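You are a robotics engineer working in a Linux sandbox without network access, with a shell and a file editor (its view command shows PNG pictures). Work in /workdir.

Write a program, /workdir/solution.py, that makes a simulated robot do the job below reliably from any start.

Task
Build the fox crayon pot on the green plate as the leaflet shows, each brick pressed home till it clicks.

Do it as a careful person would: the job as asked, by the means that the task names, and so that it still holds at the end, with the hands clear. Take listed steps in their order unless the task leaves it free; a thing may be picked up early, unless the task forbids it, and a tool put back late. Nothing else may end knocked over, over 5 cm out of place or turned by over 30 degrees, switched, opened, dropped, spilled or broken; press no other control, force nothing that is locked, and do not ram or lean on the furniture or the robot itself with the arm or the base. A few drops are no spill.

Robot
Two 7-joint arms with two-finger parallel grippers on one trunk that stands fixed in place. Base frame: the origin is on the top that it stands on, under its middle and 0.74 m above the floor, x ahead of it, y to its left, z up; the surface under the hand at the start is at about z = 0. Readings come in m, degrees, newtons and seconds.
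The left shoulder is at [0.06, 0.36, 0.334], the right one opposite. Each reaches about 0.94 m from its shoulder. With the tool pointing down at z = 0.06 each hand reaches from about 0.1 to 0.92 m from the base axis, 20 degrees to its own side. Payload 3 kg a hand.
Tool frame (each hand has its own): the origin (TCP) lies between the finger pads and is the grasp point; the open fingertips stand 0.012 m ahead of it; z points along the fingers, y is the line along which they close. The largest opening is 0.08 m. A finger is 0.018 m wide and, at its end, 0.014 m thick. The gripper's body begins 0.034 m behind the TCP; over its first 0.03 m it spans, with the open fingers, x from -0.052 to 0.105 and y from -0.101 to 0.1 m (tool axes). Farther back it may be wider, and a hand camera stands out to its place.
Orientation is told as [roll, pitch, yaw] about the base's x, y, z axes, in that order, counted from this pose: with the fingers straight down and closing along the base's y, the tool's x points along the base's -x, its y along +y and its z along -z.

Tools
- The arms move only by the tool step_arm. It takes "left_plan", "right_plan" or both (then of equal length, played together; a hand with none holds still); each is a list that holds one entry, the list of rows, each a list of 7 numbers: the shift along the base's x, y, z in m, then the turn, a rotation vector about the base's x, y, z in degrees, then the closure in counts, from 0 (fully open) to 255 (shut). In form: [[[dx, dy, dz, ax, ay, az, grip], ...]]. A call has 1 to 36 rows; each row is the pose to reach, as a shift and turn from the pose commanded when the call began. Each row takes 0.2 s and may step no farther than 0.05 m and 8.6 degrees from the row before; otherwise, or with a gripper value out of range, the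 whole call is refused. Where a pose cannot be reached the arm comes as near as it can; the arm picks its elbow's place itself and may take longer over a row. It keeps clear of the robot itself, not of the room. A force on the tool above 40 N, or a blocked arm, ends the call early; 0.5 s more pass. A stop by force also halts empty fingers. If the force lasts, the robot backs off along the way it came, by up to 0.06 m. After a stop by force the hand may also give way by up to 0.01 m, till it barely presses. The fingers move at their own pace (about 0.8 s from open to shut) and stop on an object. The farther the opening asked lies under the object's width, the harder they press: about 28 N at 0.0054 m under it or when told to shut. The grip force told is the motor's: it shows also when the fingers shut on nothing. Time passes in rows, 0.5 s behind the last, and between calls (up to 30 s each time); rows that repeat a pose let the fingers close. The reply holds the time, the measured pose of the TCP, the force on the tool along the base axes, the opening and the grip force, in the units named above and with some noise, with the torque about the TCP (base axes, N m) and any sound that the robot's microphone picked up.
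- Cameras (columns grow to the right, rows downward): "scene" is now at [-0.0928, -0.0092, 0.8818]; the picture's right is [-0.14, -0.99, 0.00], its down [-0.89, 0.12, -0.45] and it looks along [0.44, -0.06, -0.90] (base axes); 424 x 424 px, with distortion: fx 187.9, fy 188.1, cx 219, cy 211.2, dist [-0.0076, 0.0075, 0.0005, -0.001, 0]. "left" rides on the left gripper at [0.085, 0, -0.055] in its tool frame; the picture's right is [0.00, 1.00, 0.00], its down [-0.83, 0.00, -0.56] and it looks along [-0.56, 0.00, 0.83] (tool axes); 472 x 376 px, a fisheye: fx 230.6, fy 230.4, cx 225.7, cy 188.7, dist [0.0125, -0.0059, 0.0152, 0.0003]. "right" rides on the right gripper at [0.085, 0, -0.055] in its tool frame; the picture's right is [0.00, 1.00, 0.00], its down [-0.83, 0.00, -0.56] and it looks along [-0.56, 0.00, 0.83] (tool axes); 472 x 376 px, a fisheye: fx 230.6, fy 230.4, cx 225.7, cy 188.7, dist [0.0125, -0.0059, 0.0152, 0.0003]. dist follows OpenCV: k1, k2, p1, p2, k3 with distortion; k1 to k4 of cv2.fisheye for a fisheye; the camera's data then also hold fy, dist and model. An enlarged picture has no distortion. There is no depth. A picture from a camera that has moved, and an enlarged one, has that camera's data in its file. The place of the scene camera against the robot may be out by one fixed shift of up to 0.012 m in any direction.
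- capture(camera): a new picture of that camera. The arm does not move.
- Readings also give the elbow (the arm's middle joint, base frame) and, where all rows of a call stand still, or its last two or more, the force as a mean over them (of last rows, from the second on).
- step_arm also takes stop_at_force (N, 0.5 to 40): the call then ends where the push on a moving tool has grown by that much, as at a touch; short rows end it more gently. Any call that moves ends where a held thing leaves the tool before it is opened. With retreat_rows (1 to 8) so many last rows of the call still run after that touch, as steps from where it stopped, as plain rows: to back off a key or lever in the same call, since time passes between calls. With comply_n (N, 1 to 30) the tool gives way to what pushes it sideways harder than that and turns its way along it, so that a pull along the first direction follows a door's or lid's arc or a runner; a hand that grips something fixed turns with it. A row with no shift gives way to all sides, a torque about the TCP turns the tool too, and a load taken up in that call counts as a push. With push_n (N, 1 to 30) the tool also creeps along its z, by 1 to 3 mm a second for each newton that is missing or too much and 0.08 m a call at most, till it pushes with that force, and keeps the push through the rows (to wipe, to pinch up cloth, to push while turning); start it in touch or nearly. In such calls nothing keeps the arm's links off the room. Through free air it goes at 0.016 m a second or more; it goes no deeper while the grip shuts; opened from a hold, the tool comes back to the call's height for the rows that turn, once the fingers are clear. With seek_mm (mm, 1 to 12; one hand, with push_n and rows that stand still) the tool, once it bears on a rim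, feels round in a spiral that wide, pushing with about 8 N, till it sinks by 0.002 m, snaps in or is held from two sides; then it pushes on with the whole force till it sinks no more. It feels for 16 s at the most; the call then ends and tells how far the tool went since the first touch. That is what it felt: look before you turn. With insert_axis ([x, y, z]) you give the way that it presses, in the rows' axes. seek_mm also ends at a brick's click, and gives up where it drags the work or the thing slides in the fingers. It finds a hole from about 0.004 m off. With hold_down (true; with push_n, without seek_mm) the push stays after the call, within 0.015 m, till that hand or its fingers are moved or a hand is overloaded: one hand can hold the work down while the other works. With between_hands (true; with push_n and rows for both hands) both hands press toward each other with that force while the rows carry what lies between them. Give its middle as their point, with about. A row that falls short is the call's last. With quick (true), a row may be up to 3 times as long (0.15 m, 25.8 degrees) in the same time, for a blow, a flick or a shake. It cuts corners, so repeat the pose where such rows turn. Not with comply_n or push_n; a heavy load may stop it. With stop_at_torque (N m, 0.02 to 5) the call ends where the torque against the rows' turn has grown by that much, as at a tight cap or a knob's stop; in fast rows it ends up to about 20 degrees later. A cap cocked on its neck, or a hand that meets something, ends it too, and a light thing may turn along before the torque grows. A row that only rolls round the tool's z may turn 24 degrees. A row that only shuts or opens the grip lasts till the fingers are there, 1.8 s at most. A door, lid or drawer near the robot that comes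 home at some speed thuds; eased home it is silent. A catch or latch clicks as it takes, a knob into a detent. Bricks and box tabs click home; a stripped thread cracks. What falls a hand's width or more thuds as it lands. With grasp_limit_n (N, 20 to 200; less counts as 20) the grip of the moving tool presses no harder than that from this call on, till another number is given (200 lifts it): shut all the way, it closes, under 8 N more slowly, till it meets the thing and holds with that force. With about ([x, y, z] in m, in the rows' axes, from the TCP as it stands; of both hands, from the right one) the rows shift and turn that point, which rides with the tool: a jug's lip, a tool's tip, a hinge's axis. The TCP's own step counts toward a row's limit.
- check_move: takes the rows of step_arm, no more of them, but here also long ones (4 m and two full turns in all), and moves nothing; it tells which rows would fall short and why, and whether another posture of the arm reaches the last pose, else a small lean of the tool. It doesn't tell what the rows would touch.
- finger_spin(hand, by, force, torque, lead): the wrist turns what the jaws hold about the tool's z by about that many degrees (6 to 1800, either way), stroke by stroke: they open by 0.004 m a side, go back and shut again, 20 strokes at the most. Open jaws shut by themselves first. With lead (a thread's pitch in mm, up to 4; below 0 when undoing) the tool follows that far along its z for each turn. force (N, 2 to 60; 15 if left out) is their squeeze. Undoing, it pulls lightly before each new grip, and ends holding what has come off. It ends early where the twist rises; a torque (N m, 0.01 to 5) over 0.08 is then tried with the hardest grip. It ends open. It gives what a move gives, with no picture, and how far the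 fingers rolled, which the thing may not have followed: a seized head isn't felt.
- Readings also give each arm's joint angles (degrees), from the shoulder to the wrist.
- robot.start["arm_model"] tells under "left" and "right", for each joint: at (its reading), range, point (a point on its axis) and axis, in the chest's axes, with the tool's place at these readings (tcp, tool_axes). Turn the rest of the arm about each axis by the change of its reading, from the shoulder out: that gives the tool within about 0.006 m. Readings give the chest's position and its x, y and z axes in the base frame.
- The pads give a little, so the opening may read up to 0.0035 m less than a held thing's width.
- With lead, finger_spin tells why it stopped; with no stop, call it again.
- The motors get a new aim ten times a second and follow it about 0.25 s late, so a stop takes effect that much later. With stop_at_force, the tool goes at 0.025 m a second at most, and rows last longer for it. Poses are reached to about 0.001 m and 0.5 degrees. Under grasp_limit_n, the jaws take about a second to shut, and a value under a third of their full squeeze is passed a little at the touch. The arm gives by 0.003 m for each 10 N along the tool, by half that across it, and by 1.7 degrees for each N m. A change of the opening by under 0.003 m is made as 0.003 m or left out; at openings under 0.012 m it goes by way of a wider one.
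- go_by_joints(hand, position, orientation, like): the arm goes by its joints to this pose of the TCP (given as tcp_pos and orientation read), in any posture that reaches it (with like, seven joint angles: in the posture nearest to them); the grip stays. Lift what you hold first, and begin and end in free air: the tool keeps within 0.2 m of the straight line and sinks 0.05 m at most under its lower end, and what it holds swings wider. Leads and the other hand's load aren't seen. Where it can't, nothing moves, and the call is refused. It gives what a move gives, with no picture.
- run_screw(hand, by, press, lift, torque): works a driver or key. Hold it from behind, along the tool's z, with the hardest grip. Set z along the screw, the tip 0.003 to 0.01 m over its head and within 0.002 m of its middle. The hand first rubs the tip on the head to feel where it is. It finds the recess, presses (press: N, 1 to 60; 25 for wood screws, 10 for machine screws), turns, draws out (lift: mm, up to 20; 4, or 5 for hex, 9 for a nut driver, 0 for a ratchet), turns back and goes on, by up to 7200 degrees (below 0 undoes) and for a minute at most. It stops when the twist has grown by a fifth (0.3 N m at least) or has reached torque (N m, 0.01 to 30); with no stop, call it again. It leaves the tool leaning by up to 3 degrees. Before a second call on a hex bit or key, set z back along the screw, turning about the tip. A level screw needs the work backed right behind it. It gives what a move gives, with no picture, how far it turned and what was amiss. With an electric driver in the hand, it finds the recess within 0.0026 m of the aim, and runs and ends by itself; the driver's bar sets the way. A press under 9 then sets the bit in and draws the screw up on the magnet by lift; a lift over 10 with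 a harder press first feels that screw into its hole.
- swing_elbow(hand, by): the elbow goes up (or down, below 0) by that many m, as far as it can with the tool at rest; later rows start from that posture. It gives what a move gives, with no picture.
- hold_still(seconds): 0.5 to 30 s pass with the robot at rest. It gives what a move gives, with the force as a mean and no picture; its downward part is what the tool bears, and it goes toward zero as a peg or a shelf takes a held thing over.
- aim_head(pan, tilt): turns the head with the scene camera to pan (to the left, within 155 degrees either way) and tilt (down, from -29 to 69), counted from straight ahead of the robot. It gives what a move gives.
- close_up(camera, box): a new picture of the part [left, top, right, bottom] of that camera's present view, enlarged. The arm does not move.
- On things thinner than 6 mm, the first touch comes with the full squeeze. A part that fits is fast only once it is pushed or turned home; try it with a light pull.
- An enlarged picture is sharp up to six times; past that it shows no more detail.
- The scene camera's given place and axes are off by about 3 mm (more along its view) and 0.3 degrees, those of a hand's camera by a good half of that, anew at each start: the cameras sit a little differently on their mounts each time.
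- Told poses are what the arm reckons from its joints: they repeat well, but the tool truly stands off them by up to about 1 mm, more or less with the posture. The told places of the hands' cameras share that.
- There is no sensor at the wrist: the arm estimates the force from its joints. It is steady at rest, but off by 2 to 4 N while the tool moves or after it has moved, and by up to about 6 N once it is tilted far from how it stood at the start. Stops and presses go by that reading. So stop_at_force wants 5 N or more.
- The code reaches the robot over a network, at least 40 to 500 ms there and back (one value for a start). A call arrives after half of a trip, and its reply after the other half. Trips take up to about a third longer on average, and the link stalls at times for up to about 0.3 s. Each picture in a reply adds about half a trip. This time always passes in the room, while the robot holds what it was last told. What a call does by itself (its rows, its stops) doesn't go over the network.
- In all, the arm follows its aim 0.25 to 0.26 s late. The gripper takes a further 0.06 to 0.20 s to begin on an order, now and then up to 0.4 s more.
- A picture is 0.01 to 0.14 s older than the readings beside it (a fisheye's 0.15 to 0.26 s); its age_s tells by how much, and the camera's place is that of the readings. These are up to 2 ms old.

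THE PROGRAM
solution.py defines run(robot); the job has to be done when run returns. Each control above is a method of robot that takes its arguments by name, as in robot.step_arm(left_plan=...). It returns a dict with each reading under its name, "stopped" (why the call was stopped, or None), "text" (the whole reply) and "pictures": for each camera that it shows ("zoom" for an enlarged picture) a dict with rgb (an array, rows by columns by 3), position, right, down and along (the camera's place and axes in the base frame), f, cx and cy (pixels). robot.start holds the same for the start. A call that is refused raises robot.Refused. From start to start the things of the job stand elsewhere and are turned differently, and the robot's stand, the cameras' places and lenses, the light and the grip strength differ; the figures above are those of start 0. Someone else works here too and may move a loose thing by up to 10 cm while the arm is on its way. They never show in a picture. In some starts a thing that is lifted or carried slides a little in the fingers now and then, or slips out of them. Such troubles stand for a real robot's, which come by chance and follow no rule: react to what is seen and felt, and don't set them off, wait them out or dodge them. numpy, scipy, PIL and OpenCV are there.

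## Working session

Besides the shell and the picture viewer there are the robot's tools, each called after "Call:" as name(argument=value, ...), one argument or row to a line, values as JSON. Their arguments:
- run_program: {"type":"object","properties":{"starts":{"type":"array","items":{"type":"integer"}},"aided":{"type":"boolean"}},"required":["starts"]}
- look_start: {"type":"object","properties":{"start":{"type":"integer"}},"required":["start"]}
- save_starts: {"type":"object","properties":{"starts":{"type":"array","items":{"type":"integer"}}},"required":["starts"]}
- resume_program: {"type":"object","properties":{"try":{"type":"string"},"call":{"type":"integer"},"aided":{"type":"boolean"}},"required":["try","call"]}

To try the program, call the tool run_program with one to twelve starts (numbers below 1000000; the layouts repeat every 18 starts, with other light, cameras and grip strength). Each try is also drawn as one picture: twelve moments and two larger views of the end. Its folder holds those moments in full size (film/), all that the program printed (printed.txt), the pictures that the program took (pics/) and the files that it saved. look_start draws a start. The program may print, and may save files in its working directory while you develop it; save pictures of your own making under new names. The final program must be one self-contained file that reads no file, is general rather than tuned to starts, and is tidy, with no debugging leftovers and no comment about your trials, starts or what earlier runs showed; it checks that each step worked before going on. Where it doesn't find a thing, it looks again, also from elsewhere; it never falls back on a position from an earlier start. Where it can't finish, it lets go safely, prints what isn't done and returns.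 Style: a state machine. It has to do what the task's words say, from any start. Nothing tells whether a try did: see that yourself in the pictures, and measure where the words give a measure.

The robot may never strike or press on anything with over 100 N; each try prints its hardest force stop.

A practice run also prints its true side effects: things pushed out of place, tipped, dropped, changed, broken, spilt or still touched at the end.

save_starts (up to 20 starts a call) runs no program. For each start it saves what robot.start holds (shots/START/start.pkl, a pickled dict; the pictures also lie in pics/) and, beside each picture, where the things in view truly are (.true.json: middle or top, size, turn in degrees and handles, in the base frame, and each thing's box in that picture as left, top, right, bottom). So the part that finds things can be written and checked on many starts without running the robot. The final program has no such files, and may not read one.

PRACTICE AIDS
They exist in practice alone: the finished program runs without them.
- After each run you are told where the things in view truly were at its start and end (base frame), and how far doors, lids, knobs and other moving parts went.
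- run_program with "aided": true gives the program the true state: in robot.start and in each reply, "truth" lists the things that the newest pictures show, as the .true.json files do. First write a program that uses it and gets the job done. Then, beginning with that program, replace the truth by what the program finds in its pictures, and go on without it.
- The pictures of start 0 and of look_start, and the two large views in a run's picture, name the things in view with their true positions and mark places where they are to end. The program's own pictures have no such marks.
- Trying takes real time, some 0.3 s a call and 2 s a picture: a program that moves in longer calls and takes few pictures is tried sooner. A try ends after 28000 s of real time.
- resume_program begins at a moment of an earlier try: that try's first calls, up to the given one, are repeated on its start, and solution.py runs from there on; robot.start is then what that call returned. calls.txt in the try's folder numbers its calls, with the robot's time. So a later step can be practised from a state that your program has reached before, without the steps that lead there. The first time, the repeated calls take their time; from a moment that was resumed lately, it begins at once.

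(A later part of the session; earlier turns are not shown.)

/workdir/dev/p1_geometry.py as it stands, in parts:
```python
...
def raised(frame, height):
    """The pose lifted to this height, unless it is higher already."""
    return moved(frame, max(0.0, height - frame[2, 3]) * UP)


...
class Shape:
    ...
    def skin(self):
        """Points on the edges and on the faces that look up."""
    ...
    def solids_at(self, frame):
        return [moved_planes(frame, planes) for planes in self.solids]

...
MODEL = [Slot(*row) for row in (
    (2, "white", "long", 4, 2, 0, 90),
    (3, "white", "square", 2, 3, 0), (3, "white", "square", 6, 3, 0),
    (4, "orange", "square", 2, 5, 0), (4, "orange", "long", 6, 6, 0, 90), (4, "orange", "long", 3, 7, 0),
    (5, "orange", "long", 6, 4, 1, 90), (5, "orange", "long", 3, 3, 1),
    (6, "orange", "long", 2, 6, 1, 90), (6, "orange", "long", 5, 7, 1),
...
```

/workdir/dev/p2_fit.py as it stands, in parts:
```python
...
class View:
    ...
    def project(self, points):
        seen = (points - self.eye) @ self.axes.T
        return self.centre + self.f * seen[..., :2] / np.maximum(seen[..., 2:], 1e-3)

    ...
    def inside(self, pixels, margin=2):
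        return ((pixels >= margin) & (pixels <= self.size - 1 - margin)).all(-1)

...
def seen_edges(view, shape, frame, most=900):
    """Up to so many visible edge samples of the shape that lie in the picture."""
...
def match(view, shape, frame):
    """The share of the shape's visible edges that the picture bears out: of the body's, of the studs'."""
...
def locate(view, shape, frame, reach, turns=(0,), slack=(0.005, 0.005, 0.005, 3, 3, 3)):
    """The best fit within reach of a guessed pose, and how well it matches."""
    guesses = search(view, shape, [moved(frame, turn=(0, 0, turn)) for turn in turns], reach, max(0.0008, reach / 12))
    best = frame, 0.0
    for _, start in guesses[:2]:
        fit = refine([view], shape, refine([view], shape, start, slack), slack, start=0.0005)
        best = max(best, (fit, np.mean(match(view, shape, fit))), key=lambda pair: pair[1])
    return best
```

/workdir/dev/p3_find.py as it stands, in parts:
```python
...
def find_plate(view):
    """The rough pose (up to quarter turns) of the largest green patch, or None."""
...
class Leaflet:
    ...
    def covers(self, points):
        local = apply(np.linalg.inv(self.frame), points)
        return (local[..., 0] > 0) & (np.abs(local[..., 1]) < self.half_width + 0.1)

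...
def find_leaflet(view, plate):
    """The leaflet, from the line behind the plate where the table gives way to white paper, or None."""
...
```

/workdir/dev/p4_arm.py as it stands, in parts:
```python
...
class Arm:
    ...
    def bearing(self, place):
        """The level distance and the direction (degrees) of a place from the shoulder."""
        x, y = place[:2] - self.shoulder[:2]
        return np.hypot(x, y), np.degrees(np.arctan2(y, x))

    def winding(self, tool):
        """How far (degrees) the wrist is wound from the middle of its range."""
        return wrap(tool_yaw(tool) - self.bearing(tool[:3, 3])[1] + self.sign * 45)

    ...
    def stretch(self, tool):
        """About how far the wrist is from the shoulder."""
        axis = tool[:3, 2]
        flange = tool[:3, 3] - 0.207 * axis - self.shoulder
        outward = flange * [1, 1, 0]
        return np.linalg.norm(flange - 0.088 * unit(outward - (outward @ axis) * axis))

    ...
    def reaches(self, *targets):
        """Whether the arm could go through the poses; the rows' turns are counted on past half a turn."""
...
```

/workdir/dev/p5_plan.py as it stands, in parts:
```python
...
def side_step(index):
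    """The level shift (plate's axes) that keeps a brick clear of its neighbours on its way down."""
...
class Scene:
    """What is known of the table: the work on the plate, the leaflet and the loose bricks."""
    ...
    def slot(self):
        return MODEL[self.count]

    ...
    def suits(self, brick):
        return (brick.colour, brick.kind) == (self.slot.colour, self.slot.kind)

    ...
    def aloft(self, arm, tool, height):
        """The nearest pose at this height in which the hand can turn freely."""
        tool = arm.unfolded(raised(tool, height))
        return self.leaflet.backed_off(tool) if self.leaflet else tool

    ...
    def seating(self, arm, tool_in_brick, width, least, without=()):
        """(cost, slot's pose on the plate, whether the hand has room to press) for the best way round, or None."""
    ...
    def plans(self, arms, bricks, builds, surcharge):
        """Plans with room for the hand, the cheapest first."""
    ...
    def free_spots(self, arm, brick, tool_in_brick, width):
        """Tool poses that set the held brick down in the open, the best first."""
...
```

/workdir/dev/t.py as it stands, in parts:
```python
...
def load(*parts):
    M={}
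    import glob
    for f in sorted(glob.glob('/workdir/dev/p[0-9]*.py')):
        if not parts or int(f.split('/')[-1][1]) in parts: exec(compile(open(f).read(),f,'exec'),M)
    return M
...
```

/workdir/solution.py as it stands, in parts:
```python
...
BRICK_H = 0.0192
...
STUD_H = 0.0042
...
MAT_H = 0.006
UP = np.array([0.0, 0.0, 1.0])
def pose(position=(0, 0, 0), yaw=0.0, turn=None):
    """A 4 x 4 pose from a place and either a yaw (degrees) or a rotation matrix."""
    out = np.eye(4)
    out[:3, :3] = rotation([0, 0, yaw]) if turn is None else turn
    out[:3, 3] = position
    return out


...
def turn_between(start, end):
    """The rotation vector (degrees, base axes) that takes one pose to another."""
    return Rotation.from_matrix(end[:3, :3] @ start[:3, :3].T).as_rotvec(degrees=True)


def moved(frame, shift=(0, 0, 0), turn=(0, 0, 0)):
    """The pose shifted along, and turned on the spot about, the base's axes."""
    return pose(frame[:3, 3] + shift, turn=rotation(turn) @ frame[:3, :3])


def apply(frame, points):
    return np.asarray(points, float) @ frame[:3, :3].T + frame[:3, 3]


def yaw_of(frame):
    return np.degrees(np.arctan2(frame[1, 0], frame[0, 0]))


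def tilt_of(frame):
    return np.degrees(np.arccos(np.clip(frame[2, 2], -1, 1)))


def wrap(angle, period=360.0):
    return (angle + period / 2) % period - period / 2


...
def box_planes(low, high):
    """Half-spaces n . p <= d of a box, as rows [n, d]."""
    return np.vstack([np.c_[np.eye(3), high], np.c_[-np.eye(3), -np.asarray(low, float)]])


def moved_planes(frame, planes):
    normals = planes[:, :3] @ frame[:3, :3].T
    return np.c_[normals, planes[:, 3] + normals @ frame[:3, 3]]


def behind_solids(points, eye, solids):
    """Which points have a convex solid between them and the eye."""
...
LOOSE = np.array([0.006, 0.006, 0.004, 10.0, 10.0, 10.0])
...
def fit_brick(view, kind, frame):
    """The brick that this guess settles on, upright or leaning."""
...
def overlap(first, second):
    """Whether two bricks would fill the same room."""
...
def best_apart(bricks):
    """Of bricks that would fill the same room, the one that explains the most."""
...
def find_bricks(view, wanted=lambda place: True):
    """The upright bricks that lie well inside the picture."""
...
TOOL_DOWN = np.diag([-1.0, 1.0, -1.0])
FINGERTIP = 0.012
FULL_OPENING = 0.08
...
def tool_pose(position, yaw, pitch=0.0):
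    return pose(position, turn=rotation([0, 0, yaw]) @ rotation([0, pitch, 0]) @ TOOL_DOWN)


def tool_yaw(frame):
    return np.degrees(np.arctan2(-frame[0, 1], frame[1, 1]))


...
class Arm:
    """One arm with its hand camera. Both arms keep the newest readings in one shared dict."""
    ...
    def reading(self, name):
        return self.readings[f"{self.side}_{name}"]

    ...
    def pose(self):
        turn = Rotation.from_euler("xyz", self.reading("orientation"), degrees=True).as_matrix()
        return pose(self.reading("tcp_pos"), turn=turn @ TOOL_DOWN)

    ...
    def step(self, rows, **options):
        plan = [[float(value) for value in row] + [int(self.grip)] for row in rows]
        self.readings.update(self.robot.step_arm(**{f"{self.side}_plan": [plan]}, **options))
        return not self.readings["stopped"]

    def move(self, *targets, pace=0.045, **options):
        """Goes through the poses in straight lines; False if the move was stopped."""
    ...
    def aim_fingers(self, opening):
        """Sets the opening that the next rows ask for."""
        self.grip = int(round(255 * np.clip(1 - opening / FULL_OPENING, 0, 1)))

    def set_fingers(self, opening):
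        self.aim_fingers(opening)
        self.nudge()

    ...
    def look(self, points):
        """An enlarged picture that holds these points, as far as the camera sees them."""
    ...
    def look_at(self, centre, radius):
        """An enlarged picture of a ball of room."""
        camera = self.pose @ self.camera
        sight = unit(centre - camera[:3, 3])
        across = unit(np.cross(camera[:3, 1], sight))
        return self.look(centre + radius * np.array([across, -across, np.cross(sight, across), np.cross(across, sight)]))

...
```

```bash
cd /workdir/dev; cat > p6_job.py <<'E'


# ---------------------------------------------------------------- the job

class Job:
    """The state machine: each state is a method that returns the next one, or None at the end."""

    def __init__(self, robot):
        readings = dict(robot.start)
        self.arms = [Arm(robot, side, readings) for side in ("left", "right")]
        self.arm = self.arms[0]
        self.scene = Scene()
        self.tries = Counter()
        self.fresh = []
        self.plan = self.held = self.seat = None
        self.clicks = 0
        self.trouble = ""

    # ---- moving and looking

    def may_try(self, what, most):
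        """Counts a try at something for the present brick; False once there were too many."""
        self.tries[self.scene.count, what] += 1
        if self.tries[self.scene.count, what] > most:
            self.trouble = f"{what} failed {most} times"
            return False
        return True

    def go(self, target, height=0.0):
        return self.arm.move(*self.scene.route(self.arm, target, max(height, self.scene.top + 0.03, 0.1)))

    def park(self):
        self.go(tool_pose((0.36, 0.62 * self.arm.sign, 0.3), 10 * self.arm.sign), 0.2)

    def use(self, arm):
        if arm is not self.arm:
            self.park()
            self.arm = arm

    def nearer_arm(self, place):
        return self.arms[0] if place[1] > 0 else self.arms[1]

    def look_down_on(self, place, height, radius):
        """A picture of a place from about straight above."""
        reach, heading = self.arm.bearing(place)
        ahead = np.interp(reach, (0.2, 0.36, 0.6, 0.8), (0.07, 0.03, 0.03, -0.06))
        spot = apply(pose((*place[:2], height), heading), (ahead, 0, 0))
        self.go(self.scene.aloft(self.arm, tool_pose(spot, heading, np.interp(reach, (0.2, 0.36), (35, 0))), height), height)
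        return self.arm.look_at(place, radius)

    def find_work(self, view):
        """Finds the plate, with what stands on it, anywhere in the picture."""
        rough = find_plate(view)
        if rough is None:
            return False
        scene = self.scene
        wanted = -90 if scene.work is None else yaw_of(scene.work)
        rough = pose(rough[:3, 3], wanted + wrap(yaw_of(rough) - wanted, 90))
        fits = [locate(view, scene.shape, moved(rough, turn=(0, 0, quarter)), 0.014, (-6, -3, 0, 3, 6))
                for quarter in ((0, 90, 180, 270) if scene.count else (0,))]
        frame, score = max(fits, key=lambda pair: pair[1])
        log("find_work", ps(frame), [round(f[1], 2) for f in fits]); save("work", view, [(scene.shape, frame)])  #DBG
        if score > 0.5:
            scene.work = frame
        return score > 0.5

    def note_bricks(self, view, centre, reach):
        """Brings the loose bricks round a place up to date from a picture; returns those that it shows."""
        scene = self.scene
        shadow = cv2.convexHull(view.project(apply(scene.work, scene.shape.body_edges[:, :3])).astype(np.float32))

        def open_to_view(points):
            pixels = view.project(points)
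            clear = np.array([cv2.pointPolygonTest(shadow, tuple(pixel), False) < 0 for pixel in pixels], bool)
            return clear & view.inside(pixels, 8) & ~scene.leaflet.covers(points) & ~behind_solids(points, view.eye, view.screens)

        def near(brick):
            return np.abs(brick.middle[:2] - centre[:2]).max() < reach

        found = [brick for brick in find_bricks(view, open_to_view) if near(brick)]
        for known in [brick for brick in scene.bricks if near(brick)]:
            same = next((brick for brick in found if overlap(brick, known)), None) or fit_brick(view, known.kind, known.frame)
            if same.kind == known.kind and same.score > 0.55:
                same.shares += known.shares
                found.append(same)
            if same in found or open_to_view(apply(known.frame, known.shape.studs)).all():
                scene.bricks.remove(known)
        found = best_apart(found)
        scene.bricks = best_apart(scene.bricks + found)
        return [brick for brick in found if brick in scene.bricks]

    def holding(self):
        return abs(self.arm.opening - (self.plan.hold.width - 0.001)) < 0.003

    def measure(self, guess, held):
        """Finds the brick near a guessed pose and the work in one picture: the brick's pose or None, and whether the work showed."""
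        scene, shape = self.scene, self.plan.brick.shape
        target = apply(scene.work, scene.slot.frame[:3, 3])
        middle = apply(guess, BRICK_H / 2 * UP)
        view = self.arm.look_at((middle + target) / 2, 0.052 + 0.35 * np.linalg.norm(middle - target))
        frame, score = locate(view, shape, guess, 0.003)
        if score < 0.68 and held:
            across = self.arm.pose[:3, 1]
            slid = [locate(view, shape, moved(guess, -drop * UP, turn * across), 0.008, slack=LOOSE)
                    for drop, turn in product((0, 0.004), (0, -8, 8, -18, 18))]
            frame, score = max(slid + [(frame, score)], key=lambda pair: pair[1])
        view.screens += shape.solids_at(frame) + [moved_planes(frame, box_planes(stud - [0.004, 0.004, 0], stud + 0.004))
                                                  for stud in shape.studs]
        work, work_score = locate(view, scene.shape, scene.work, 0.005)
        log("   measure %.2f %.2f" % (score, work_score), "rel", ps(np.linalg.inv(work @ self.seat) @ frame), "held", ps(np.linalg.inv(self.arm.pose @ pose(turn=TOOL_DOWN)) @ frame), "work", ps(work))  #DBG
        save("m%02d" % scene.count, view, [(scene.shape, work), (shape, frame)])  #DBG
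        if work_score > 0.5:
            scene.work = work
        if score > 0.5 and held:
            self.held = np.linalg.inv(self.arm.pose) @ frame
        return frame if score > 0.5 else None, work_score > 0.5

    def offset(self, frame):
        """How far a brick is off its seat: sideways, upward (both m) and in angle (degrees)."""
        error = np.linalg.inv(self.scene.work @ self.seat) @ frame
        return np.hypot(*error[:2, 3]), error[2, 3], np.linalg.norm(turn_between(pose(), error))

    def over_seat(self, lift, aside=False):
        """The tool's pose that holds the brick so far over its seat."""
        shift = lift * UP + (side_step(self.scene.count) if aside else 0)
        return self.scene.work @ pose(shift) @ self.seat @ np.linalg.inv(self.held)

    def hover(self):
        return self.over_seat(max(self.scene.top + 0.01, 0.042) - self.seat[2, 3], aside=True)

    def push_home(self, home):
        """Presses down past the tool's pose at which the brick is home, harder if need be, and eases off; True at a click."""
        for depth in (0.0065, 0.0095):
            self.arm.step([moved(home, -depth * part * UP) for part in (0.2, 0.5, 0.8, 1, 1, 1, 0.5, 0, 0)])
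            if self.arm.clicks > self.clicks:
                return True
        return False

    def let_go(self, gap):
        """Opens the fingers a little and draws them straight up."""
        self.arm.set_fingers(min(self.plan.hold.width + 2 * gap, FULL_OPENING))
        self.held = None
        self.arm.move(moved(self.arm.aim, 0.03 * UP), pace=0.01)

    # ---- states: getting to know the table

    def start(self):
        for self.arm in self.arms:
            self.arm.move(raised(self.arm.aim, 0.33))
            self.park()
        return self.find_plate_and_leaflet

    def find_plate_and_leaflet(self):
        scene = self.scene
        for y in (0.05, -0.15, 0.25):
            self.use(self.arms[y < 0])
            self.go(tool_pose((0.38, y, 0.3), 0), 0.3)
            rough = find_plate(self.arm.look_at(np.array([0.34, y, 0]), 0.26))
            if rough is not None and self.find_work(self.arm.look_at(rough[:3, 3], 0.12)):
                break
        else:
            self.trouble = "the green plate was not found"
            return self.give_up
        for x in (0.38, 0.33, 0.43):
            self.go(tool_pose((x, scene.work[1, 3], 0.34), 0), 0.3)
            view = self.arm.look_at(scene.work[:3, 3] + [0.14, 0, 0], 0.36)
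            scene.leaflet = find_leaflet(view, scene.work)
            if scene.leaflet:
                log("leaflet", ps(scene.leaflet.frame), scene.leaflet.half_width); save("leaflet", view, [], scene.leaflet.skin[:120])  #DBG
                return self.calibrate
        self.trouble = "the leaflet was not found"
        return self.give_up

    def calibrate(self):
        """Seen from different sides the plate must stay put and lie on the table: that tells how each camera sits."""
        scene = self.scene
        for arm in self.arms:
            self.use(arm)
            rates, places = [], []
            for yaw in (0, -150 * arm.sign):
                tool = tool_pose((*scene.work[:2, 3], 0.11), yaw) @ pose((-0.02, 0, 0))
                self.go(scene.aloft(arm, tool, 0.11))
                frame, score = locate(arm.look_at(scene.work[:3, 3], 0.085), scene.shape, scene.work, 0.007, (-2, 0, 2))
                log("calibrate", arm.side, ps(frame), score)  #DBG
                if score < 0.6:
                    return self.find_plate_and_leaflet if self.may_try("looking at the plate", 4) else self.give_up
                rates.append(np.c_[arm.pose[:3, :3], np.eye(3)[:, :2]])
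                places.append(frame[:3, 3])
            solution = np.linalg.lstsq(np.vstack(rates), np.concatenate(places), rcond=None)[0]
            if np.abs(solution[:3]).max() < 0.006:
                arm.mount_error += solution[:3]
                scene.work = pose((*solution[3:], 0), yaw_of(frame))
            log("mount", np.round(solution * 1000, 2))  #DBG
        return self.survey

    def survey(self):
        """Goes over the whole table for the loose bricks, from a little elsewhere each time."""
        scene = self.scene
        if not self.may_try("finding the brick", 3):
            return self.give_up
        again = self.tries[scene.count, "finding the brick"] - 1
        for side in (-0.14, -0.42, 0.14, 0.42):
            y = scene.work[1, 3] + side + (0, 0.07, -0.07)[again]
            self.use(self.arms[side < 0])
            self.go(tool_pose((0.36, y, 0.3 - 0.03 * again), 0, 20), 0.24)
            for x, shift in product((0.16, 0.3, 0.44), (-0.07, 0.07)):
                centre = np.array([x, y + shift, BRICK_H])
                self.note_bricks(self.arm.look_at(centre, 0.118), centre, 0.078)
        log("survey", sorted(Counter(b.colour + b.kind for b in scene.bricks).items()))  #DBG
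        for b in scene.bricks: log("   ", b.colour, b.kind, ps(b.frame), "%.2f" % b.score, np.round(b.shares, 2).tolist())  #DBG
        return self.choose

    # ---- states: fetching a brick

    def choose(self):
        """Picks the brick to fetch: one that can go straight on, else one to set down where it can, else one in the way."""
        scene = self.scene
        if scene.count == len(MODEL):
            return self.finish
        suitable = [brick for brick in scene.bricks if scene.suits(brick)]
        if not suitable:
            return self.survey
        places = np.array([brick.middle for brick in suitable])
        in_the_way = [brick for brick in scene.bricks if brick not in suitable
                      and np.linalg.norm(places - brick.middle, axis=1).min() < 0.11]

        def surcharge(arm, brick):
            return 0.5 * (arm is not self.arm) + 0.5 * (brick not in self.fresh) + 40 * np.linalg.norm(places - brick.middle, axis=1).min()

        for bricks, builds in ((suitable, True), (suitable, False), (in_the_way, False)):
            for _, plan in zip(range(30), scene.plans(self.arms, bricks, builds, surcharge)):
                self.plan = plan
                self.use(plan.arm)
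                if plan.brick not in self.fresh:
                    return self.inspect
                above = moved(plan.tool, APPROACH * UP)
                if plan.arm.reaches(*scene.route(plan.arm, above, 0.1), plan.tool):
                    return self.grasp
        self.trouble = "no hand can get at the brick"
        return self.survey

    def inspect(self):
        """Looks at the chosen brick and its neighbours, as they may have been moved."""
        if not self.may_try("looking at the brick", 30):
            return self.give_up
        brick = self.plan.brick
        view = self.look_down_on(brick.middle, 0.16, 0.115)
        self.fresh += self.note_bricks(view, brick.middle, 0.075)
        if brick in self.scene.bricks:
            self.scene.bricks.remove(brick)
        log("inspect", [(b.colour, b.kind, ps(b.frame), round(b.score, 2)) for b in self.fresh if overlap(b, brick)]); save("i%02d" % self.scene.count, view, [(b.shape, b.frame) for b in self.scene.bricks])  #DBG
        return self.choose

    def grasp(self):
        if not self.may_try("gripping the brick", 14):
            return self.give_up
        arm, plan, brick = self.arm, self.plan, self.plan.brick
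        self.fresh = []
        log("grasp", arm.side, "builds" if plan.builds else "MOVES", brick.colour, brick.kind, "hold", ps(plan.hold.tool @ pose(turn=TOOL_DOWN)), "w %.1f open %.1f" % (plan.hold.width * 1e3, plan.opening * 1e3), "stretch %.3f wind %.0f" % (arm.stretch(plan.tool), arm.winding(plan.tool)))  #DBG
        arm.aim_fingers(plan.opening)
        if not self.go(moved(plan.tool, APPROACH * UP)):
            return self.choose
        if (arm.pose @ arm.camera)[2, 3] > brick.middle[2] + 0.06:
            view = arm.look_at(brick.middle, 0.05)
            view.screens += [planes for other in self.scene.bricks if other is not brick
                             and np.linalg.norm(other.middle - brick.middle) < 0.1 for planes in other.shape.solids_at(other.frame)]
            frame, score = locate(view, brick.shape, brick.frame, 0.004, (-4, 0, 4), LOOSE)
            log("   close", ps(frame), "%.2f" % score, np.round((frame - brick.frame)[:3, 3] * 1000, 1)); save("g%02d" % self.scene.count, view, [(brick.shape, frame)])  #DBG
            if score < 0.5:
                return self.choose
            brick.frame = frame
        if tilt_of(brick.frame) < 2.5:
            brick.frame = pose(brick.frame[:3, 3], yaw_of(brick.frame))
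        if arm.move(moved(plan.tool, (APPROACH - 0.006) * UP), plan.tool, pace=0.01, stop_at_force=12):
            arm.set_fingers(0)
            if self.holding():
                self.held = np.linalg.inv(plan.hold.tool)
                self.scene.bricks.remove(brick)
                if tilt_of(brick.frame) == 0 and brick.frame[2, 3] < MAT_H + 0.003:
                    self.scene.flat_spots.append(np.array([*brick.frame[:2, 3], MAT_H]))
                return self.carry if plan.builds else self.set_down
            arm.set_fingers(plan.opening)
        arm.move(moved(arm.aim, APPROACH * UP), pace=0.02)
        return self.choose

    def set_down(self):
        """Puts the held brick down upright in the open, to be taken again from there."""
        arm, scene, brick = self.arm, self.scene, self.plan.brick
        height = max(scene.top + 0.012, 0.042) + np.linalg.inv(self.held)[2, 3]
        for spot in scene.free_spots(arm, brick, np.linalg.inv(self.held), self.plan.hold.width):
            route = scene.route(arm, moved(spot, APPROACH * UP), height)
            if arm.reaches(*route, spot):
                break
        else:
            self.trouble = "there is no free place to put a brick down"
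            return self.give_up
        log("set_down", ps(spot @ self.held))  #DBG
        arm.move(*route)
        if not self.holding():
            return self.look_for_lost
        arm.move(spot, pace=0.01, stop_at_force=10)
        brick.frame = arm.pose @ self.held
        self.let_go(0.006)
        scene.bricks.append(brick)
        return self.choose

    def look_for_lost(self):
        """The brick has left the fingers: it is sought round that place first."""
        place = self.arm.pose[:3, 3] * [1, 1, 0] + BRICK_H * UP
        log("LOST", place)  #DBG
        self.held = None
        self.arm.move(moved(self.arm.aim, 0.03 * UP))
        self.arm.set_fingers(FULL_OPENING)
        view = self.look_down_on(place, 0.22, 0.14)
        save("lost", view, [])  #DBG
        self.fresh += self.note_bricks(view, place, 0.1)
        return self.choose

    # ---- states: building

    def carry(self):
        """Takes the brick to just over the work, and sees there how it sits in the fingers and where the work is."""
        arm, scene = self.arm, self.scene
        if not self.may_try("carrying the brick to the plate", 20):
            return self.give_up
        way = scene.seating(arm, np.linalg.inv(self.held), self.plan.hold.width, 0.0003)
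        if way is None:
            return self.set_down
        self.seat = way[1]
        hover = self.hover()
        arrived = arm.move(*scene.route(arm, hover, hover[2, 3]))
        if not self.holding():
            return self.look_for_lost
        frame, work_shows = self.measure(arm.pose @ self.held, held=True)
        if not work_shows:
            return self.look_for_work
        if frame is None or not arrived:
            return self.set_down
        way = scene.seating(arm, np.linalg.inv(self.held), self.plan.hold.width, 0.0003)
        return self.enter if way is not None and np.allclose(way[1], self.seat) else self.carry

    def look_for_work(self):
        """The plate is not where it was: it is sought from higher up."""
        place = self.scene.work[:3, 3]
        for shift in ((0, 0, 0), (0, 0.06, 0), (-0.05, -0.06, 0)):
            rough = find_plate(self.look_down_on(place + shift, 0.26, 0.22))
            if rough is not None and self.find_work(self.look_down_on(rough[:3, 3], 0.22, 0.11)):
                return self.carry if self.held is not None else self.choose
        self.trouble = "the plate was not found again"
        return self.give_up

    def enter(self):
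        """Lowers the brick to just over its studs, aims anew and sets it on them."""
        arm = self.arm
        if not self.may_try("setting the brick on its studs", 16):
            return self.give_up
        self.clicks = arm.clicks
        low = self.over_seat(STUD_H + 0.0035, aside=True)
        if not arm.move(raised(low, arm.aim[2, 3] - 0.003), low, pace=0.005, stop_at_force=12) or not self.holding():
            return self.back_off
        frame, work_shows = self.measure(arm.pose @ self.held, held=True)
        if frame is None or not work_shows:
            return self.back_off
        arm.step([self.over_seat(lift) for lift in (0.0075, 0.0075, 0.0052, 0.0029, 0.0005, 0.0005, 0.0005)])
        if not self.holding():
            return self.back_off
        frame, work_shows = self.measure(arm.pose @ self.held, held=True)
        if frame is None or not work_shows:
            return self.back_off
        sideways, upward, angle = self.offset(frame)
        if arm.clicks > self.clicks or sideways < 0.0005 and upward < STUD_H - 0.0003 and angle < 2.5:
            return self.press
        log("   MISSED")  #DBG
        arm.move(moved(arm.aim, 0.012 * UP), pace=0.004)
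        return self.enter

    def back_off(self):
        if self.holding():
            self.arm.move(raised(self.arm.aim, self.hover()[2, 3]), pace=0.01)
        return self.carry if self.holding() else self.look_for_lost

    def press(self):
        """Presses the brick home while it is held, if the fingers have room for that, and lets it go."""
        arm = self.arm
        way = self.scene.seating(arm, np.linalg.inv(self.held), self.plan.hold.width, 0.0003)
        if way is not None and way[2] and arm.clicks == self.clicks:
            self.push_home(self.over_seat(0))
        arm.step([arm.pose] * 2)
        self.let_go(RELEASE_GAP)
        return self.verify

    def verify(self):
        """The brick must have clicked and lie flush on its seat."""
        scene = self.scene
        clicked = self.arm.clicks > self.clicks
        frame, work_shows = self.measure(scene.work @ self.seat @ pose((0 if clicked else ENTERED) * UP), held=False)
        if frame is None or not work_shows:
            log("   UNSEEN")  #DBG
            if not clicked:
                return self.look_for_lost
        else:
            sideways, upward, angle = self.offset(frame)
            if sideways > 0.0012:
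                self.plan.brick.frame = frame
                scene.bricks.append(self.plan.brick)
                return self.choose
            flush = upward < 0.0008 and angle < 2
            if not flush or not (clicked or self.tries[scene.count, "pressing the brick home"] > 1):
                return self.tamp
        log("DONE", scene.slot.name, "clicked" if clicked else "SILENT", self.arm.readings["clock"])  #DBG
        scene.count += 1
        return self.choose

    def tamp(self):
        """Presses the brick home with the shut fingertips on its studs."""
        arm, scene = self.arm, self.scene
        if not self.may_try("pressing the brick home", 5):
            return self.give_up
        seat = scene.work @ self.seat
        spot = apply(seat, self.plan.brick.shape.studs.mean(0) * [0.5, 1, 1] + (STUD_H + FINGERTIP) * UP)
        home = tool_pose(spot, tool_yaw(arm.aim))
        arm.aim_fingers(0)
        arm.move(raised(home, arm.aim[2, 3] + 0.004))
        arm.move(moved(home, (ENTERED + 0.003) * UP), pace=0.01)
        arm.step([moved(home, lift * UP) for lift in (0.004, 0.002, 0.0)])
        self.push_home(home)
        arm.aim_fingers(0)
        arm.move(moved(home, 0.012 * UP), pace=0.01)
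        arm.aim_fingers(0.05)
        arm.move(moved(home, 0.02 * UP))
        return self.verify

    # ---- states: ending

    def finish(self):
        scene = self.scene
        view = self.look_down_on(scene.work[:3, 3] + 0.04 * UP, 0.22, 0.1)
        if not self.find_work(view):
            print("Not sure: the finished pot could not be made out in the last look.")
        self.park()
        print("The fox crayon pot is built.")

    def give_up(self):
        """Puts down what is held, takes the hands clear and tells what is left undone."""
        print(f"Stopped, as {self.trouble}. Not done:", "; ".join(slot.name for slot in MODEL[self.scene.count:]))
        self.park()


def run(robot):
    state = Job(robot).start
    while state:
        log(">", state.__name__, "%.0fs" % (time.time() - T0))  #DBG
        state = state()
E
cat > xlib.py <<'E'
import time
LOG=open('log.txt','w'); T0=time.time(); NPIC=[0]
def log(*a): print(*a,file=LOG,flush=True)
def ps(T): return '(%.2f %.2f %.2f) y%.2f t(%.2f %.2f)'%(*(T[:3,3]*1000),yaw_of(T),np.degrees(np.arcsin(T[0,2])),np.degrees(np.arcsin(T[1,2])))
def st(a,r):
    miss=np.linalg.norm(a.pose[:3,3]-a.aim[:3,3])*1000
    f=a.reading('force')
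    if r['stopped'] or r.get('heard') or miss>2.5 or np.linalg.norm(f)>7:
        log('      ',r['clock'],a.side,a.reading('tcp_pos'),'miss %.1f'%miss,'F',f,'w',a.opening,r.get('heard') or '',(r['stopped'] or '')[:150],a.reading('joint angles') if miss>5 else '')
def save(name,view,items,pts=None,s=1.5):
    im=cv2.resize(np.clip(view.rgb[:,:,::-1]*1.2,0,255).astype(np.uint8),None,fx=s,fy=s,interpolation=cv2.INTER_CUBIC)
    P=[apply(T,seen_edges(view,shape,T,5000)[0][:,:3]) for shape,T in items]+([pts] if pts is not None else [])
    for k,q in enumerate(P):
        for p in view.project(q):
            cv2.circle(im,tuple(np.rint(((p+0.5)*s-0.5)*16).astype(int).tolist()),10,(255,0,255) if k!=1 else (255,255,0),-1,cv2.LINE_AA,4)
    NPIC[0]+=1; cv2.imwrite('%03d_%s.jpg'%(NPIC[0],name),im); log('      pic %03d'%NPIC[0]) if 0 else None
E
cat > mk.sh <<'E'
#!/bin/bash
# mk.sh [exp.py] : all parts + xlib (+ experiment);  mk.sh final : tidy program
cd /workdir/dev
if [ "$1" = final ]; then cat p[1-9]_*.py | grep -v '#DBG$' > ../solution.py; else cat p[1-9]_*.py xlib.py $1 > ../solution.py; fi
python3 -m py_compile ../solution.py && wc -l ../solution.py
E
python3 - <<'E'
s=open('/workdir/dev/p2_fit.py').read()
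s=s.replace("best = max(best, (fit, np.mean(match(view, shape, fit))), key=lambda pair: pair[1])","best = max(best, (fit, np.sqrt(np.prod(match(view, shape, fit)))), key=lambda pair: pair[1])")
open('/workdir/dev/p2_fit.py','w').write(s)
s=open('/workdir/dev/p6_job.py').read()
s=s.replace("self.arms[y < 0]","self.arms[int(y < 0)]").replace("self.arms[side < 0]","self.arms[int(side < 0)]")
open('/workdir/dev/p6_job.py','w').write(s)
E
./mk.sh; python3 -c "
import json;print(json.load(open('/workdir/runs/011_start4/model.json'))['left']['point'][0])"
```

```text
1461 ../solution.py
[0.06, 0.36, 0.0]
```

Call:
run_program(
  starts=[4],
)

```text
start 4: the program ran to its end; ended at 284 s after 196 calls; force stops 0; side effects: fox pot is still touched; picture: runs/016_start4/film.png
truly, at the start (base frame, m): green base plate middle [0.39, -0.009, 0.005], turned 179.0 degrees; white two-by-four brick middle [0.317, -0.215, 0.018], turned 90.0 degrees; white two-by-two brick middle [0.411, -0.225, 0.018], turned 88.0 degrees; white two-by-two brick middle [0.241, -0.133, 0.015], turned 12.0 degrees; orange two-by-two brick middle [0.407, -0.172, 0.018], turned 152.0 degrees; orange two-by-four brick middle [0.345, -0.39, 0.018], turned -155.0 degrees; orange two-by-four brick middle [0.472, 0.239, 0.018], turned -128.0 degrees; orange two-by-four brick middle [0.448, -0.314, 0.018], turned 167.0 degrees; orange two-by-four brick middle [0.256, 0.265, 0.018], turned 92.0 degrees; orange two-by-four brick middle [0.239, 0.164, 0.018], turned -119.0 degrees; orange two-by-four brick middle [0.318, -0.31, 0.018], turned -89.0 degrees; black round brick middle [0.311, 0.125, 0.018], turned 136.0 degrees; orange two-by-two brick middle [0.327, 0.197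, 0.018], turned -15.0 degrees; orange two-by-four brick middle [0.315, 0.33, 0.018], turned -88.0 degrees; orange two-by-four brick middle [0.394, 0.115, 0.018], turned -65.0 degrees; orange two-by-two brick middle [0.43, -0.395, 0.018], turned -84.0 degrees
truly, at the end (base frame, m): green base plate middle [0.391, -0.017, 0.005], turned 2.0 degrees; white two-by-four brick middle [0.422, -0.016, 0.018], turned -178.0 degrees; white two-by-two brick middle [0.405, 0.015, 0.018], turned -88.0 degrees; white two-by-two brick middle [0.408, -0.049, 0.018], turned -178.0 degrees; orange two-by-two brick middle [0.376, -0.05, 0.018], turned 92.0 degrees; orange two-by-four brick middle [0.345, -0.39, 0.018], turned -155.0 degrees; orange two-by-four brick middle [0.472, 0.239, 0.018], turned -128.0 degrees; orange two-by-four brick middle [0.343, -0.035, 0.018], turned 92.0 degrees; orange two-by-four brick middle [0.256, 0.265, 0.018], turned 92.0 degrees; orange two-by-four brick middle [0.359, -0.619, 0.291], turned 170.0 degrees; orange two-by-four brick middle [0.318, -0.31, 0.018], turned -89.0 degrees; black round brick middle [0.311, 0.125, 0.018], turned 136.0 degrees; orange two-by-two brick middle [0.327, 0.197, 0.018], turned -15.0 degrees; orange two-by-four brick middle [0.315, 0.33, 0.018], turned -88.0 degrees; orange two-by-four brick middle [0.357, 0.014, 0.018], turned 2.0 degrees; orange two-by-two brick middle [0.43, -0.395, 0.018], turned -84.0 degrees
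Stopped, as the plate was not found again. Not done: step 5: orange long brick at studs (6, 4); step 5: orange long brick at studs (3, 3); step 6: orange long brick at studs (2, 6); step 6: orange long brick at studs (5, 7); step 7: black round brick at studs (4, 1); step 8: orange long brick at studs (6, 6); step 8: orange long brick at studs (3, 7); step 8: orange square brick at studs (2, 5); step 9: orange square brick at studs (4, 3); step 10: blue round brick at studs (2, 3); step 10: blue round brick at studs (6, 3); step 11: brown slope brick at studs (2, 3); step 11: brown slope brick at studs (6, 3); step 12: white round brick at studs (4, 7)
```

```bash
cd /workdir; head -120 $(ls -d runs/* | tail -1)/log.txt | cut -c1-220
```

```text
> start 0s
> find_plate_and_leaflet 7s
find_work (389.57 -8.22 -1.67) y-91.16 t(-0.05 0.32) [np.float64(0.86)]
leaflet (520.57 -16.22 0.00) y0.00 t(0.00 0.00) 0.23200000000000018
> calibrate 15s
calibrate left (389.76 -7.94 -0.86) y-91.17 t(0.06 0.14) 0.8877855007098292
calibrate left (390.92 -10.50 -0.64) y-91.14 t(0.00 -0.18) 0.9084450574803623
mount [ 2.30e-01  1.43e+00  7.50e-01  3.90e+02 -9.38e+00]
calibrate right (390.41 -10.17 -1.17) y-91.10 t(-0.34 0.13) 0.8811774999260026
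calibrate right (391.05 -7.88 -0.66) y-91.15 t(0.10 -0.35) 0.8626731848663328
mount [ 1.0000e-02 -1.2300e+00  9.2000e-01  3.9043e+02 -8.9400e+00]
> survey 36s
survey [('blackround', 1), ('blueround', 2), ('brownslope', 2), ('orangelong', 8), ('orangesquare', 3), ('whitelong', 1), ('whiteround', 1), ('whitesquare', 2)]
    orange long (255.91 264.10 4.56) y92.22 t(0.04 0.53) 0.93 [[0.99, 0.0, 0.0], [0.42, 0.0, 0.04]]
    orange long (317.39 -311.10 5.52) y91.34 t(-0.39 0.11) 0.91 [[0.99, 0.0, 0.0]]
    white long (317.88 -216.41 7.01) y90.09 t(-0.27 0.70) 0.91 [[0.0, 0.0, 0.0]]
    orange long (315.02 329.38 4.16) y91.81 t(0.18 0.11) 0.90 [[0.98, 0.0, 0.0]]
    orange long (238.06 164.00 4.86) y61.14 t(0.18 0.04) 0.89 [[0.99, 0.0, 0.0]]
    orange long (472.54 240.21 2.53) y52.02 t(-0.06 -0.34) 0.88 [[0.97, 0.0, 0.02]]
    orange long (448.63 -314.11 3.67) y-13.28 t(-0.46 0.37) 0.88 [[1.0, 0.0, 0.01]]
    orange long (394.68 114.30 2.16) y114.37 t(-0.74 2.21) 0.87 [[0.95, 0.0, 0.0]]
    orange long (345.78 -391.16 3.20) y25.41 t(-2.57 0.00) 0.86 [[1.0, 0.0, 0.0]]
    orange square (326.43 197.46 3.74) y74.93 t(-0.08 -0.02) 0.92 [[0.97, 0.0, 0.04]]
    orange square (430.77 -396.28 3.51) y5.82 t(-0.53 0.54) 0.89 [[0.99, 0.0, 0.0]]
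    white round (256.64 -406.88 6.30) y42.66 t(0.45 0.59) 0.88 [[0.0, 0.0, 0.0]]
    white square (412.01 -227.36 5.83) y88.25 t(-0.57 0.45) 0.86 [[0.0, 0.0, 0.0]]
    blue round (251.93 341.56 3.89) y-1.03 t(-0.12 0.56) 0.86 [[0.0, 0.91, 0.03]]
    black round (310.68 124.76 5.40) y46.46 t(-0.71 0.92) 0.85 [[0.0, 0.0, 0.97], [0.0, 0.0, 0.96]]
    blue round (202.80 -229.17 -1.95) y21.41 t(-11.47 -3.65) 0.82 [[0.0, 0.91, 0.18]]
    orange square (408.67 -173.43 5.04) y61.96 t(-0.13 0.49) 0.81 [[1.0, 0.0, 0.0]]
    brown slope (378.19 283.26 1.97) y87.35 t(0.04 -0.54) 0.81 [[0.76, 0.0, 0.3]]
    brown slope (367.04 342.98 5.21) y-0.02 t(-0.86 0.15) 0.79 [[0.77, 0.0, 0.32], [0.76, 0.0, 0.55]]
    white square (238.60 -132.33 -3.56) y11.18 t(5.93 -4.03) 0.72 [[0.0, 0.0, 0.0]]
> choose 70s
> inspect 70s
inspect [('white', 'long', '(317.56 -215.07 6.06) y90.04 t(0.16 0.21)', np.float64(0.86))]
> choose 76s
> grasp 77s
grasp left builds white long hold (0.00 0.00 20.20) y180.00 t(0.00 0.00) w 31.7 open 47.7 stretch 0.551 wind 21
   close (317.22 -215.21 5.88) y90.08 t(0.16 0.16) 0.93 [-0.3 -0.1 -0.2]
> carry 83s
   measure 0.83 0.88 rel (-0.19 -0.04 35.17) y0.14 t(0.55 -0.01) held (0.16 0.47 -20.07) y179.87 t(-0.25 0.17) work (390.03 -9.47 0.02) y-91.17 t(-0.11 -0.15)
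> enter 89s
   measure 0.87 0.89 rel (0.04 0.70 7.61) y0.18 t(0.12 -0.10) held (0.37 0.09 -20.29) y179.91 t(-0.28 0.17) work (390.00 -9.36 0.47) y-91.17 t(-0.15 -0.17)
       86.9 left [0.359, -0.0087, 0.0296] miss 2.2 F [-2.0, 1.2, 7.0] w 0.0308   
   measure 0.86 0.91 rel (-0.41 -0.02 2.83) y0.05 t(0.35 -0.06) held (0.41 0.36 -20.13) y179.89 t(-0.40 0.21) work (391.09 -9.62 0.32) y-91.06 t(-0.15 -0.14)
> press 96s
       89.6 left [0.3595, -0.0087, 0.0267] miss 0.2 F [-0.3, 0.2, 1.6] w 0.0308 click  
> verify 103s
   measure 0.90 0.92 rel (-0.29 0.02 -0.19) y-0.09 t(0.22 -0.15) held (0.27 0.10 -49.99) y179.88 t(-0.57 0.38) work (391.86 -8.98 0.38) y-91.04 t(-0.16 -0.13)
DONE step 2: white long brick at studs (4, 2) clicked 93.2
> choose 104s
> inspect 104s
inspect [('white', 'square', '(240.70 -135.02 3.86) y11.76 t(-0.09 10.04)', np.float64(0.88))]
> choose 109s
> grasp 109s
grasp left builds white square hold (0.00 0.00 20.20) y-90.00 t(0.00 0.00) w 31.7 open 47.7 stretch 0.421 wind 37
   close (241.24 -135.94 3.47) y11.69 t(-0.05 10.94) 0.92 [ 0.5 -0.9 -0.4]
> carry 114s
   measure 0.86 0.89 rel (-0.48 1.76 36.28) y-0.20 t(-0.31 0.10) held (0.32 -0.07 -19.91) y89.87 t(-0.12 0.16) work (391.97 -9.37 0.02) y-91.03 t(0.17 -0.08)
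> enter 118s
   measure 0.85 0.85 rel (0.06 1.43 7.87) y-0.30 t(0.27 0.80) held (0.58 0.05 -19.93) y89.71 t(-0.83 0.29) work (392.32 -9.54 0.10) y-91.08 t(0.22 -0.07)
       111.8 left [0.3772, 0.0225, 0.0293] miss 2.3 F [-2.1, 1.3, 7.5] w 0.0308   
   measure 0.85 0.86 rel (-0.03 -0.41 2.58) y0.16 t(-0.27 -0.11) held (0.31 0.47 -20.15) y89.86 t(-0.69 0.15) work (393.24 -9.33 0.06) y-90.90 t(0.21 -0.10)
> press 125s
       114.5 left [0.3769, 0.0227, 0.0266] miss 0.5 F [0.7, -0.6, -0.3] w 0.0308 click  
> verify 133s
   measure 0.88 0.90 rel (0.00 -0.35 -0.09) y0.06 t(-0.04 0.33) held (0.64 -0.34 -50.17) y89.91 t(-0.83 0.15) work (392.47 -9.18 0.01) y-90.85 t(0.19 -0.10)
DONE step 3: white square brick at studs (2, 3) clicked 118.4
> choose 134s
> inspect 137s
inspect [('white', 'square', '(410.77 -225.90 6.46) y88.45 t(-0.71 -0.30)', np.float64(0.9))]
> choose 141s
> grasp 141s
grasp right builds white square hold (0.00 0.00 20.20) y0.00 t(0.00 0.00) w 31.7 open 47.7 stretch 0.302 wind 23
   close (410.79 -225.04 6.25) y88.45 t(-0.26 -0.59) 0.90 [ 0.   0.9 -0.2]
> carry 148s
   measure 0.86 0.85 rel (-2.32 0.27 35.13) y0.11 t(0.18 -0.22) held (-0.16 0.44 -20.26) y0.13 t(0.07 -0.03) work (392.32 -8.46 0.47) y-90.78 t(-0.09 -0.40)
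> enter 153s
   measure 0.83 0.81 rel (-1.47 0.02 7.86) y-0.00 t(-0.19 -0.01) held (-0.45 0.31 -19.77) y0.02 t(-0.22 0.22) work (391.97 -8.92 0.81) y-90.78 t(-0.14 -0.33)
       141.8 right [0.3759, -0.0401, 0.03] miss 2.8 F [-1.0, -1.1, 7.8] w 0.0308   
   measure 0.83 0.84 rel (0.15 0.04 2.91) y0.12 t(-0.22 -0.13) held (-0.32 0.58 -20.40) y0.05 t(-0.22 0.12) work (391.82 -8.64 0.50) y-90.87 t(-0.15 -0.30)
> press 160s
       144.6 right [0.3764, -0.0407, 0.0268] miss 0.8 F [1.2, 1.4, 2.0] w 0.0308 click  
> verify 169s
   measure 0.88 0.85 rel (0.16 -0.09 0.02) y0.12 t(-0.26 0.15) held (0.63 0.46 -49.85) y-0.03 t(-0.32 0.32) work (392.41 -8.69 0.68) y-90.95 t(-0.18 -0.36)
DONE step 3: white square brick at studs (6, 3) clicked 148.6
> choose 170s
> inspect 170s
inspect [('orange', 'square', '(408.35 -171.60 4.01) y61.86 t(-0.09 0.34)', np.float64(0.88))]
> choose 174s
> grasp 174s
grasp right builds orange square hold (0.00 0.00 20.20) y0.00 t(0.00 0.00) w 31.7 open 47.7 stretch 0.325 wind -12
   close (407.80 -170.85 5.65) y61.82 t(-0.44 -0.34) 0.90 [-0.5  0.7  1.6]
> carry 182s
   measure 0.85 0.81 rel (-1.11 -1.70 36.14) y0.04 t(0.35 0.62) held (-0.76 0.29 -19.43) y0.19 t(-0.08 0.29) work (393.39 -9.03 0.71) y-90.95 t(0.23 -0.17)
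> enter 189s
   measure 0.87 0.81 rel (-1.61 -1.49 7.88) y-0.40 t(-0.12 0.32) held (-1.22 0.09 -19.65) y-0.25 t(-0.16 0.62) work (393.43 -9.09 0.42) y-90.95 t(0.23 -0.20)
       168.4 right [0.4087, 0.0234, 0.0295] miss 2.5 F [-0.4, 0.8, 7.1] w 0.0308   
   measure 0.88 0.83 rel (0.06 -0.10 2.80) y0.02 t(0.09 -0.23) held (-1.41 -0.10 -19.66) y-0.06 t(-0.07 0.44) work (393.71 -8.58 0.61) y-90.67 t(0.26 -0.17)
> press 197s
       171.2 right [0.4088, 0.0234, 0.0268] miss 0.2 F [-1.5, 1.1, 3.0] w 0.0308 click  
> verify 206s
   measure 0.88 0.83 rel (0.23 -0.03 0.18) y0.04 t(-0.81 -0.22) held (-1.12 -0.44 -49.19) y0.03 t(-1.02 0.46) work (393.21 -8.61 0.69) y-90.73 t(0.21 -0.18)
DONE step 4: orange square brick at studs (2, 5) clicked 174.8
> choose 207s
> inspect 207s
inspect [('orange', 'long', '(394.72 115.12 5.34) y114.77 t(-0.71 0.30)', np.float64(0.89))]
> choose 211s
> grasp 212s
grasp right builds orange long hold (0.00 0.00 20.20) y0.00 t(0.00 0.00) w 31.7 open 47.7 stretch 0.503 wind 15
   close (394.19 115.69 6.14) y114.86 t(0.10 -0.66) 0.91 [-0.5  0.6  0.8]
> carry 219s
   measure 0.88 0.83 rel (1.38 -1.66 36.33) y0.50 t(-0.06 -0.24) held (-0.99 0.31 -19.89) y-0.04 t(-0.18 0.17) work (392.56 -7.87 -0.10) y-91.24 t(-0.12 0.01)
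> enter 226s
   measure 0.82 0.87 rel (1.92 -1.42 7.16) y-0.50 t(0.05 0.01) held (-1.02 0.18 -19.51) y0.06 t(-0.12 0.26) work (391.98 -8.19 0.46) y-90.64 t(-0.17 -0.05)
       197.0 right [0.4246, -0.0401, 0.0298] miss 3.0 F [-0.9, 1.9, 9.3] w 0.0308   
   measure 0.80 0.87 rel (0.03 -0.13 3.27) y-0.12 t(0.15 -0.13) held (-1.19 0.05 -19.76) y0.07 t(0.13 0.24) work (391.72 -7.47 0.31) y-90.51 t(-0.13 -0.03)
> press 235s
       199.7 right [0.4249, -0.0401, 0.0265] miss 0.4 F [-0.9, 1.9, 3.4] w 0.0308 click  
```

```bash
cd /workdir; tail -n +121 runs/016_start4/log.txt | cut -c1-220; ls runs/016_start4/*.jpg | tail -9
```

```text
> verify 245s
   measure 0.83 0.88 rel (-0.28 -0.16 0.35) y-0.16 t(0.33 0.17) held (-1.36 1.01 -48.99) y-0.01 t(0.28 0.36) work (392.15 -6.94 0.48) y-90.55 t(-0.15 -0.01)
DONE step 4: orange long brick at studs (6, 6) clicked 203.3
> choose 245s
> inspect 245s
inspect [('orange', 'long', '(448.15 -314.17 4.86) y-13.24 t(-0.20 0.47)', np.float64(0.87))]
> choose 249s
> grasp 250s
grasp right builds orange long hold (-13.00 0.00 20.20) y0.00 t(0.00 0.00) w 31.7 open 47.7 stretch 0.308 wind -66
   close (448.32 -313.38 5.97) y-13.12 t(-0.51 0.33) 0.91 [0.2 0.8 1.1]
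> carry 256s
   measure 0.87 0.80 rel (2.25 -0.57 35.99) y0.09 t(-0.21 0.30) held (12.79 0.15 -20.15) y-0.03 t(-0.50 0.27) work (392.59 -7.90 0.20) y-90.52 t(-0.07 -0.29)
> enter 262s
   measure 0.81 0.87 rel (1.43 -1.08 7.86) y0.21 t(-0.28 0.14) held (12.22 0.32 -19.89) y0.04 t(-0.39 0.10) work (392.56 -8.03 0.46) y-90.57 t(-0.06 -0.21)
       221.7 right [0.4418, -0.0043, 0.03] miss 2.8 F [-0.3, -0.8, 10.4] w 0.0308   
   measure 0.78 0.86 rel (0.32 -0.02 3.10) y0.01 t(-0.30 0.16) held (12.22 0.57 -19.95) y0.01 t(-0.45 0.03) work (393.21 -8.06 0.52) y-90.30 t(0.03 -0.25)
> press 271s
       227.1 right [0.4416, -0.005, 0.0268] miss 0.6 F [1.0, -0.5, 3.2] w 0.0308 click  
> verify 285s
   measure 0.83 0.85 rel (0.62 0.03 -0.47) y0.03 t(-0.14 -0.11) held (12.91 -0.45 -49.10) y0.14 t(-0.57 0.10) work (393.41 -8.92 0.75) y-90.29 t(-0.01 -0.23)
DONE step 4: orange long brick at studs (3, 7) clicked 231.1
> choose 286s
> inspect 286s
inspect [('orange', 'long', '(239.49 164.52 5.97) y61.22 t(-0.23 -0.08)', np.float64(0.89))]
> choose 290s
> grasp 291s
grasp right builds orange long hold (0.00 0.00 20.20) y0.00 t(0.00 0.00) w 31.7 open 47.7 stretch 0.477 wind -55
   close (238.95 164.87 5.94) y61.17 t(-0.39 -0.51) 0.90 [-0.5  0.4 -0. ]
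> carry 296s
   measure 0.85 0.81 rel (0.44 -1.44 17.13) y0.21 t(-0.11 -0.00) held (-0.30 0.30 -20.15) y0.19 t(-0.38 0.11) work (392.99 -7.63 0.11) y-90.22 t(-0.27 0.02)
> enter 301s
   measure 0.86 0.82 rel (0.35 0.51 7.93) y-0.17 t(-0.13 -0.00) held (-0.30 0.25 -19.96) y0.24 t(-0.52 0.12) work (393.05 -7.93 0.30) y-90.30 t(-0.29 0.03)
       247.7 right [0.3938, -0.04, 0.0489] miss 2.6 F [-2.3, -0.3, 9.6] w 0.0308   
   measure 0.86 0.83 rel (0.64 -0.10 3.08) y-0.00 t(-0.23 0.05) held (-0.50 0.32 -19.86) y0.25 t(-0.53 0.05) work (393.06 -7.57 0.36) y-90.45 t(-0.30 0.00)
   MISSED
> enter 312s
   measure 0.86 0.62 rel (-0.34 -0.96 4.78) y0.35 t(0.40 0.27) held (-0.22 0.19 -20.20) y0.30 t(-0.66 -0.03) work (394.13 -5.89 2.80) y-90.75 t(-0.96 -0.29)
   measure 0.86 0.83 rel (0.66 -0.09 3.08) y-0.01 t(-0.14 -0.42) held (-0.29 0.48 -19.83) y0.27 t(-0.54 0.09) work (393.00 -5.76 0.39) y-90.93 t(-0.30 0.02)
   MISSED
> enter 327s
   measure 0.86 0.82 rel (-0.14 1.81 7.74) y-0.02 t(-0.27 -0.02) held (-0.23 0.47 -20.32) y0.31 t(-0.67 -0.02) work (393.21 -8.05 0.14) y-90.87 t(-0.30 0.01)
       259.3 right [0.3932, -0.0397, 0.0489] miss 2.5 F [-0.6, -2.5, 10.7] w 0.0308   
   measure 0.87 0.82 rel (0.65 -0.10 2.96) y0.01 t(0.09 0.18) held (-0.44 0.04 -19.89) y0.25 t(-0.60 0.17) work (392.59 -7.54 0.46) y-90.86 t(-0.28 -0.01)
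   MISSED
> enter 338s
   measure 0.88 0.49 rel (-3.00 -2.06 7.02) y0.10 t(1.31 0.66) held (-0.38 0.16 -20.05) y0.29 t(-0.67 0.09) work (396.86 -4.56 1.83) y-91.00 t(-1.90 -0.93)
> back_off 342s
> carry 345s
   measure 0.83 0.17 rel (2.03 -0.71 17.67) y-0.77 t(1.02 -0.83) held (-0.42 0.55 -19.50) y0.13 t(-0.46 0.13) work (393.37 -8.08 -0.10) y-90.49 t(0.66 -0.86)
> look_for_work 360s
       276.4 right [0.4139, 0.0138, 0.26] miss 0.9 F [1.0, 0.1, 0.3] w 0.0308 thud, thud  
> give_up 375s
runs/016_start4/041_m06.jpg
runs/016_start4/042_m06.jpg
runs/016_start4/043_m06.jpg
runs/016_start4/044_m06.jpg
runs/016_start4/045_m06.jpg
runs/016_start4/046_m06.jpg
runs/016_start4/047_m06.jpg
runs/016_start4/048_m06.jpg
runs/016_start4/049_m06.jpg
```

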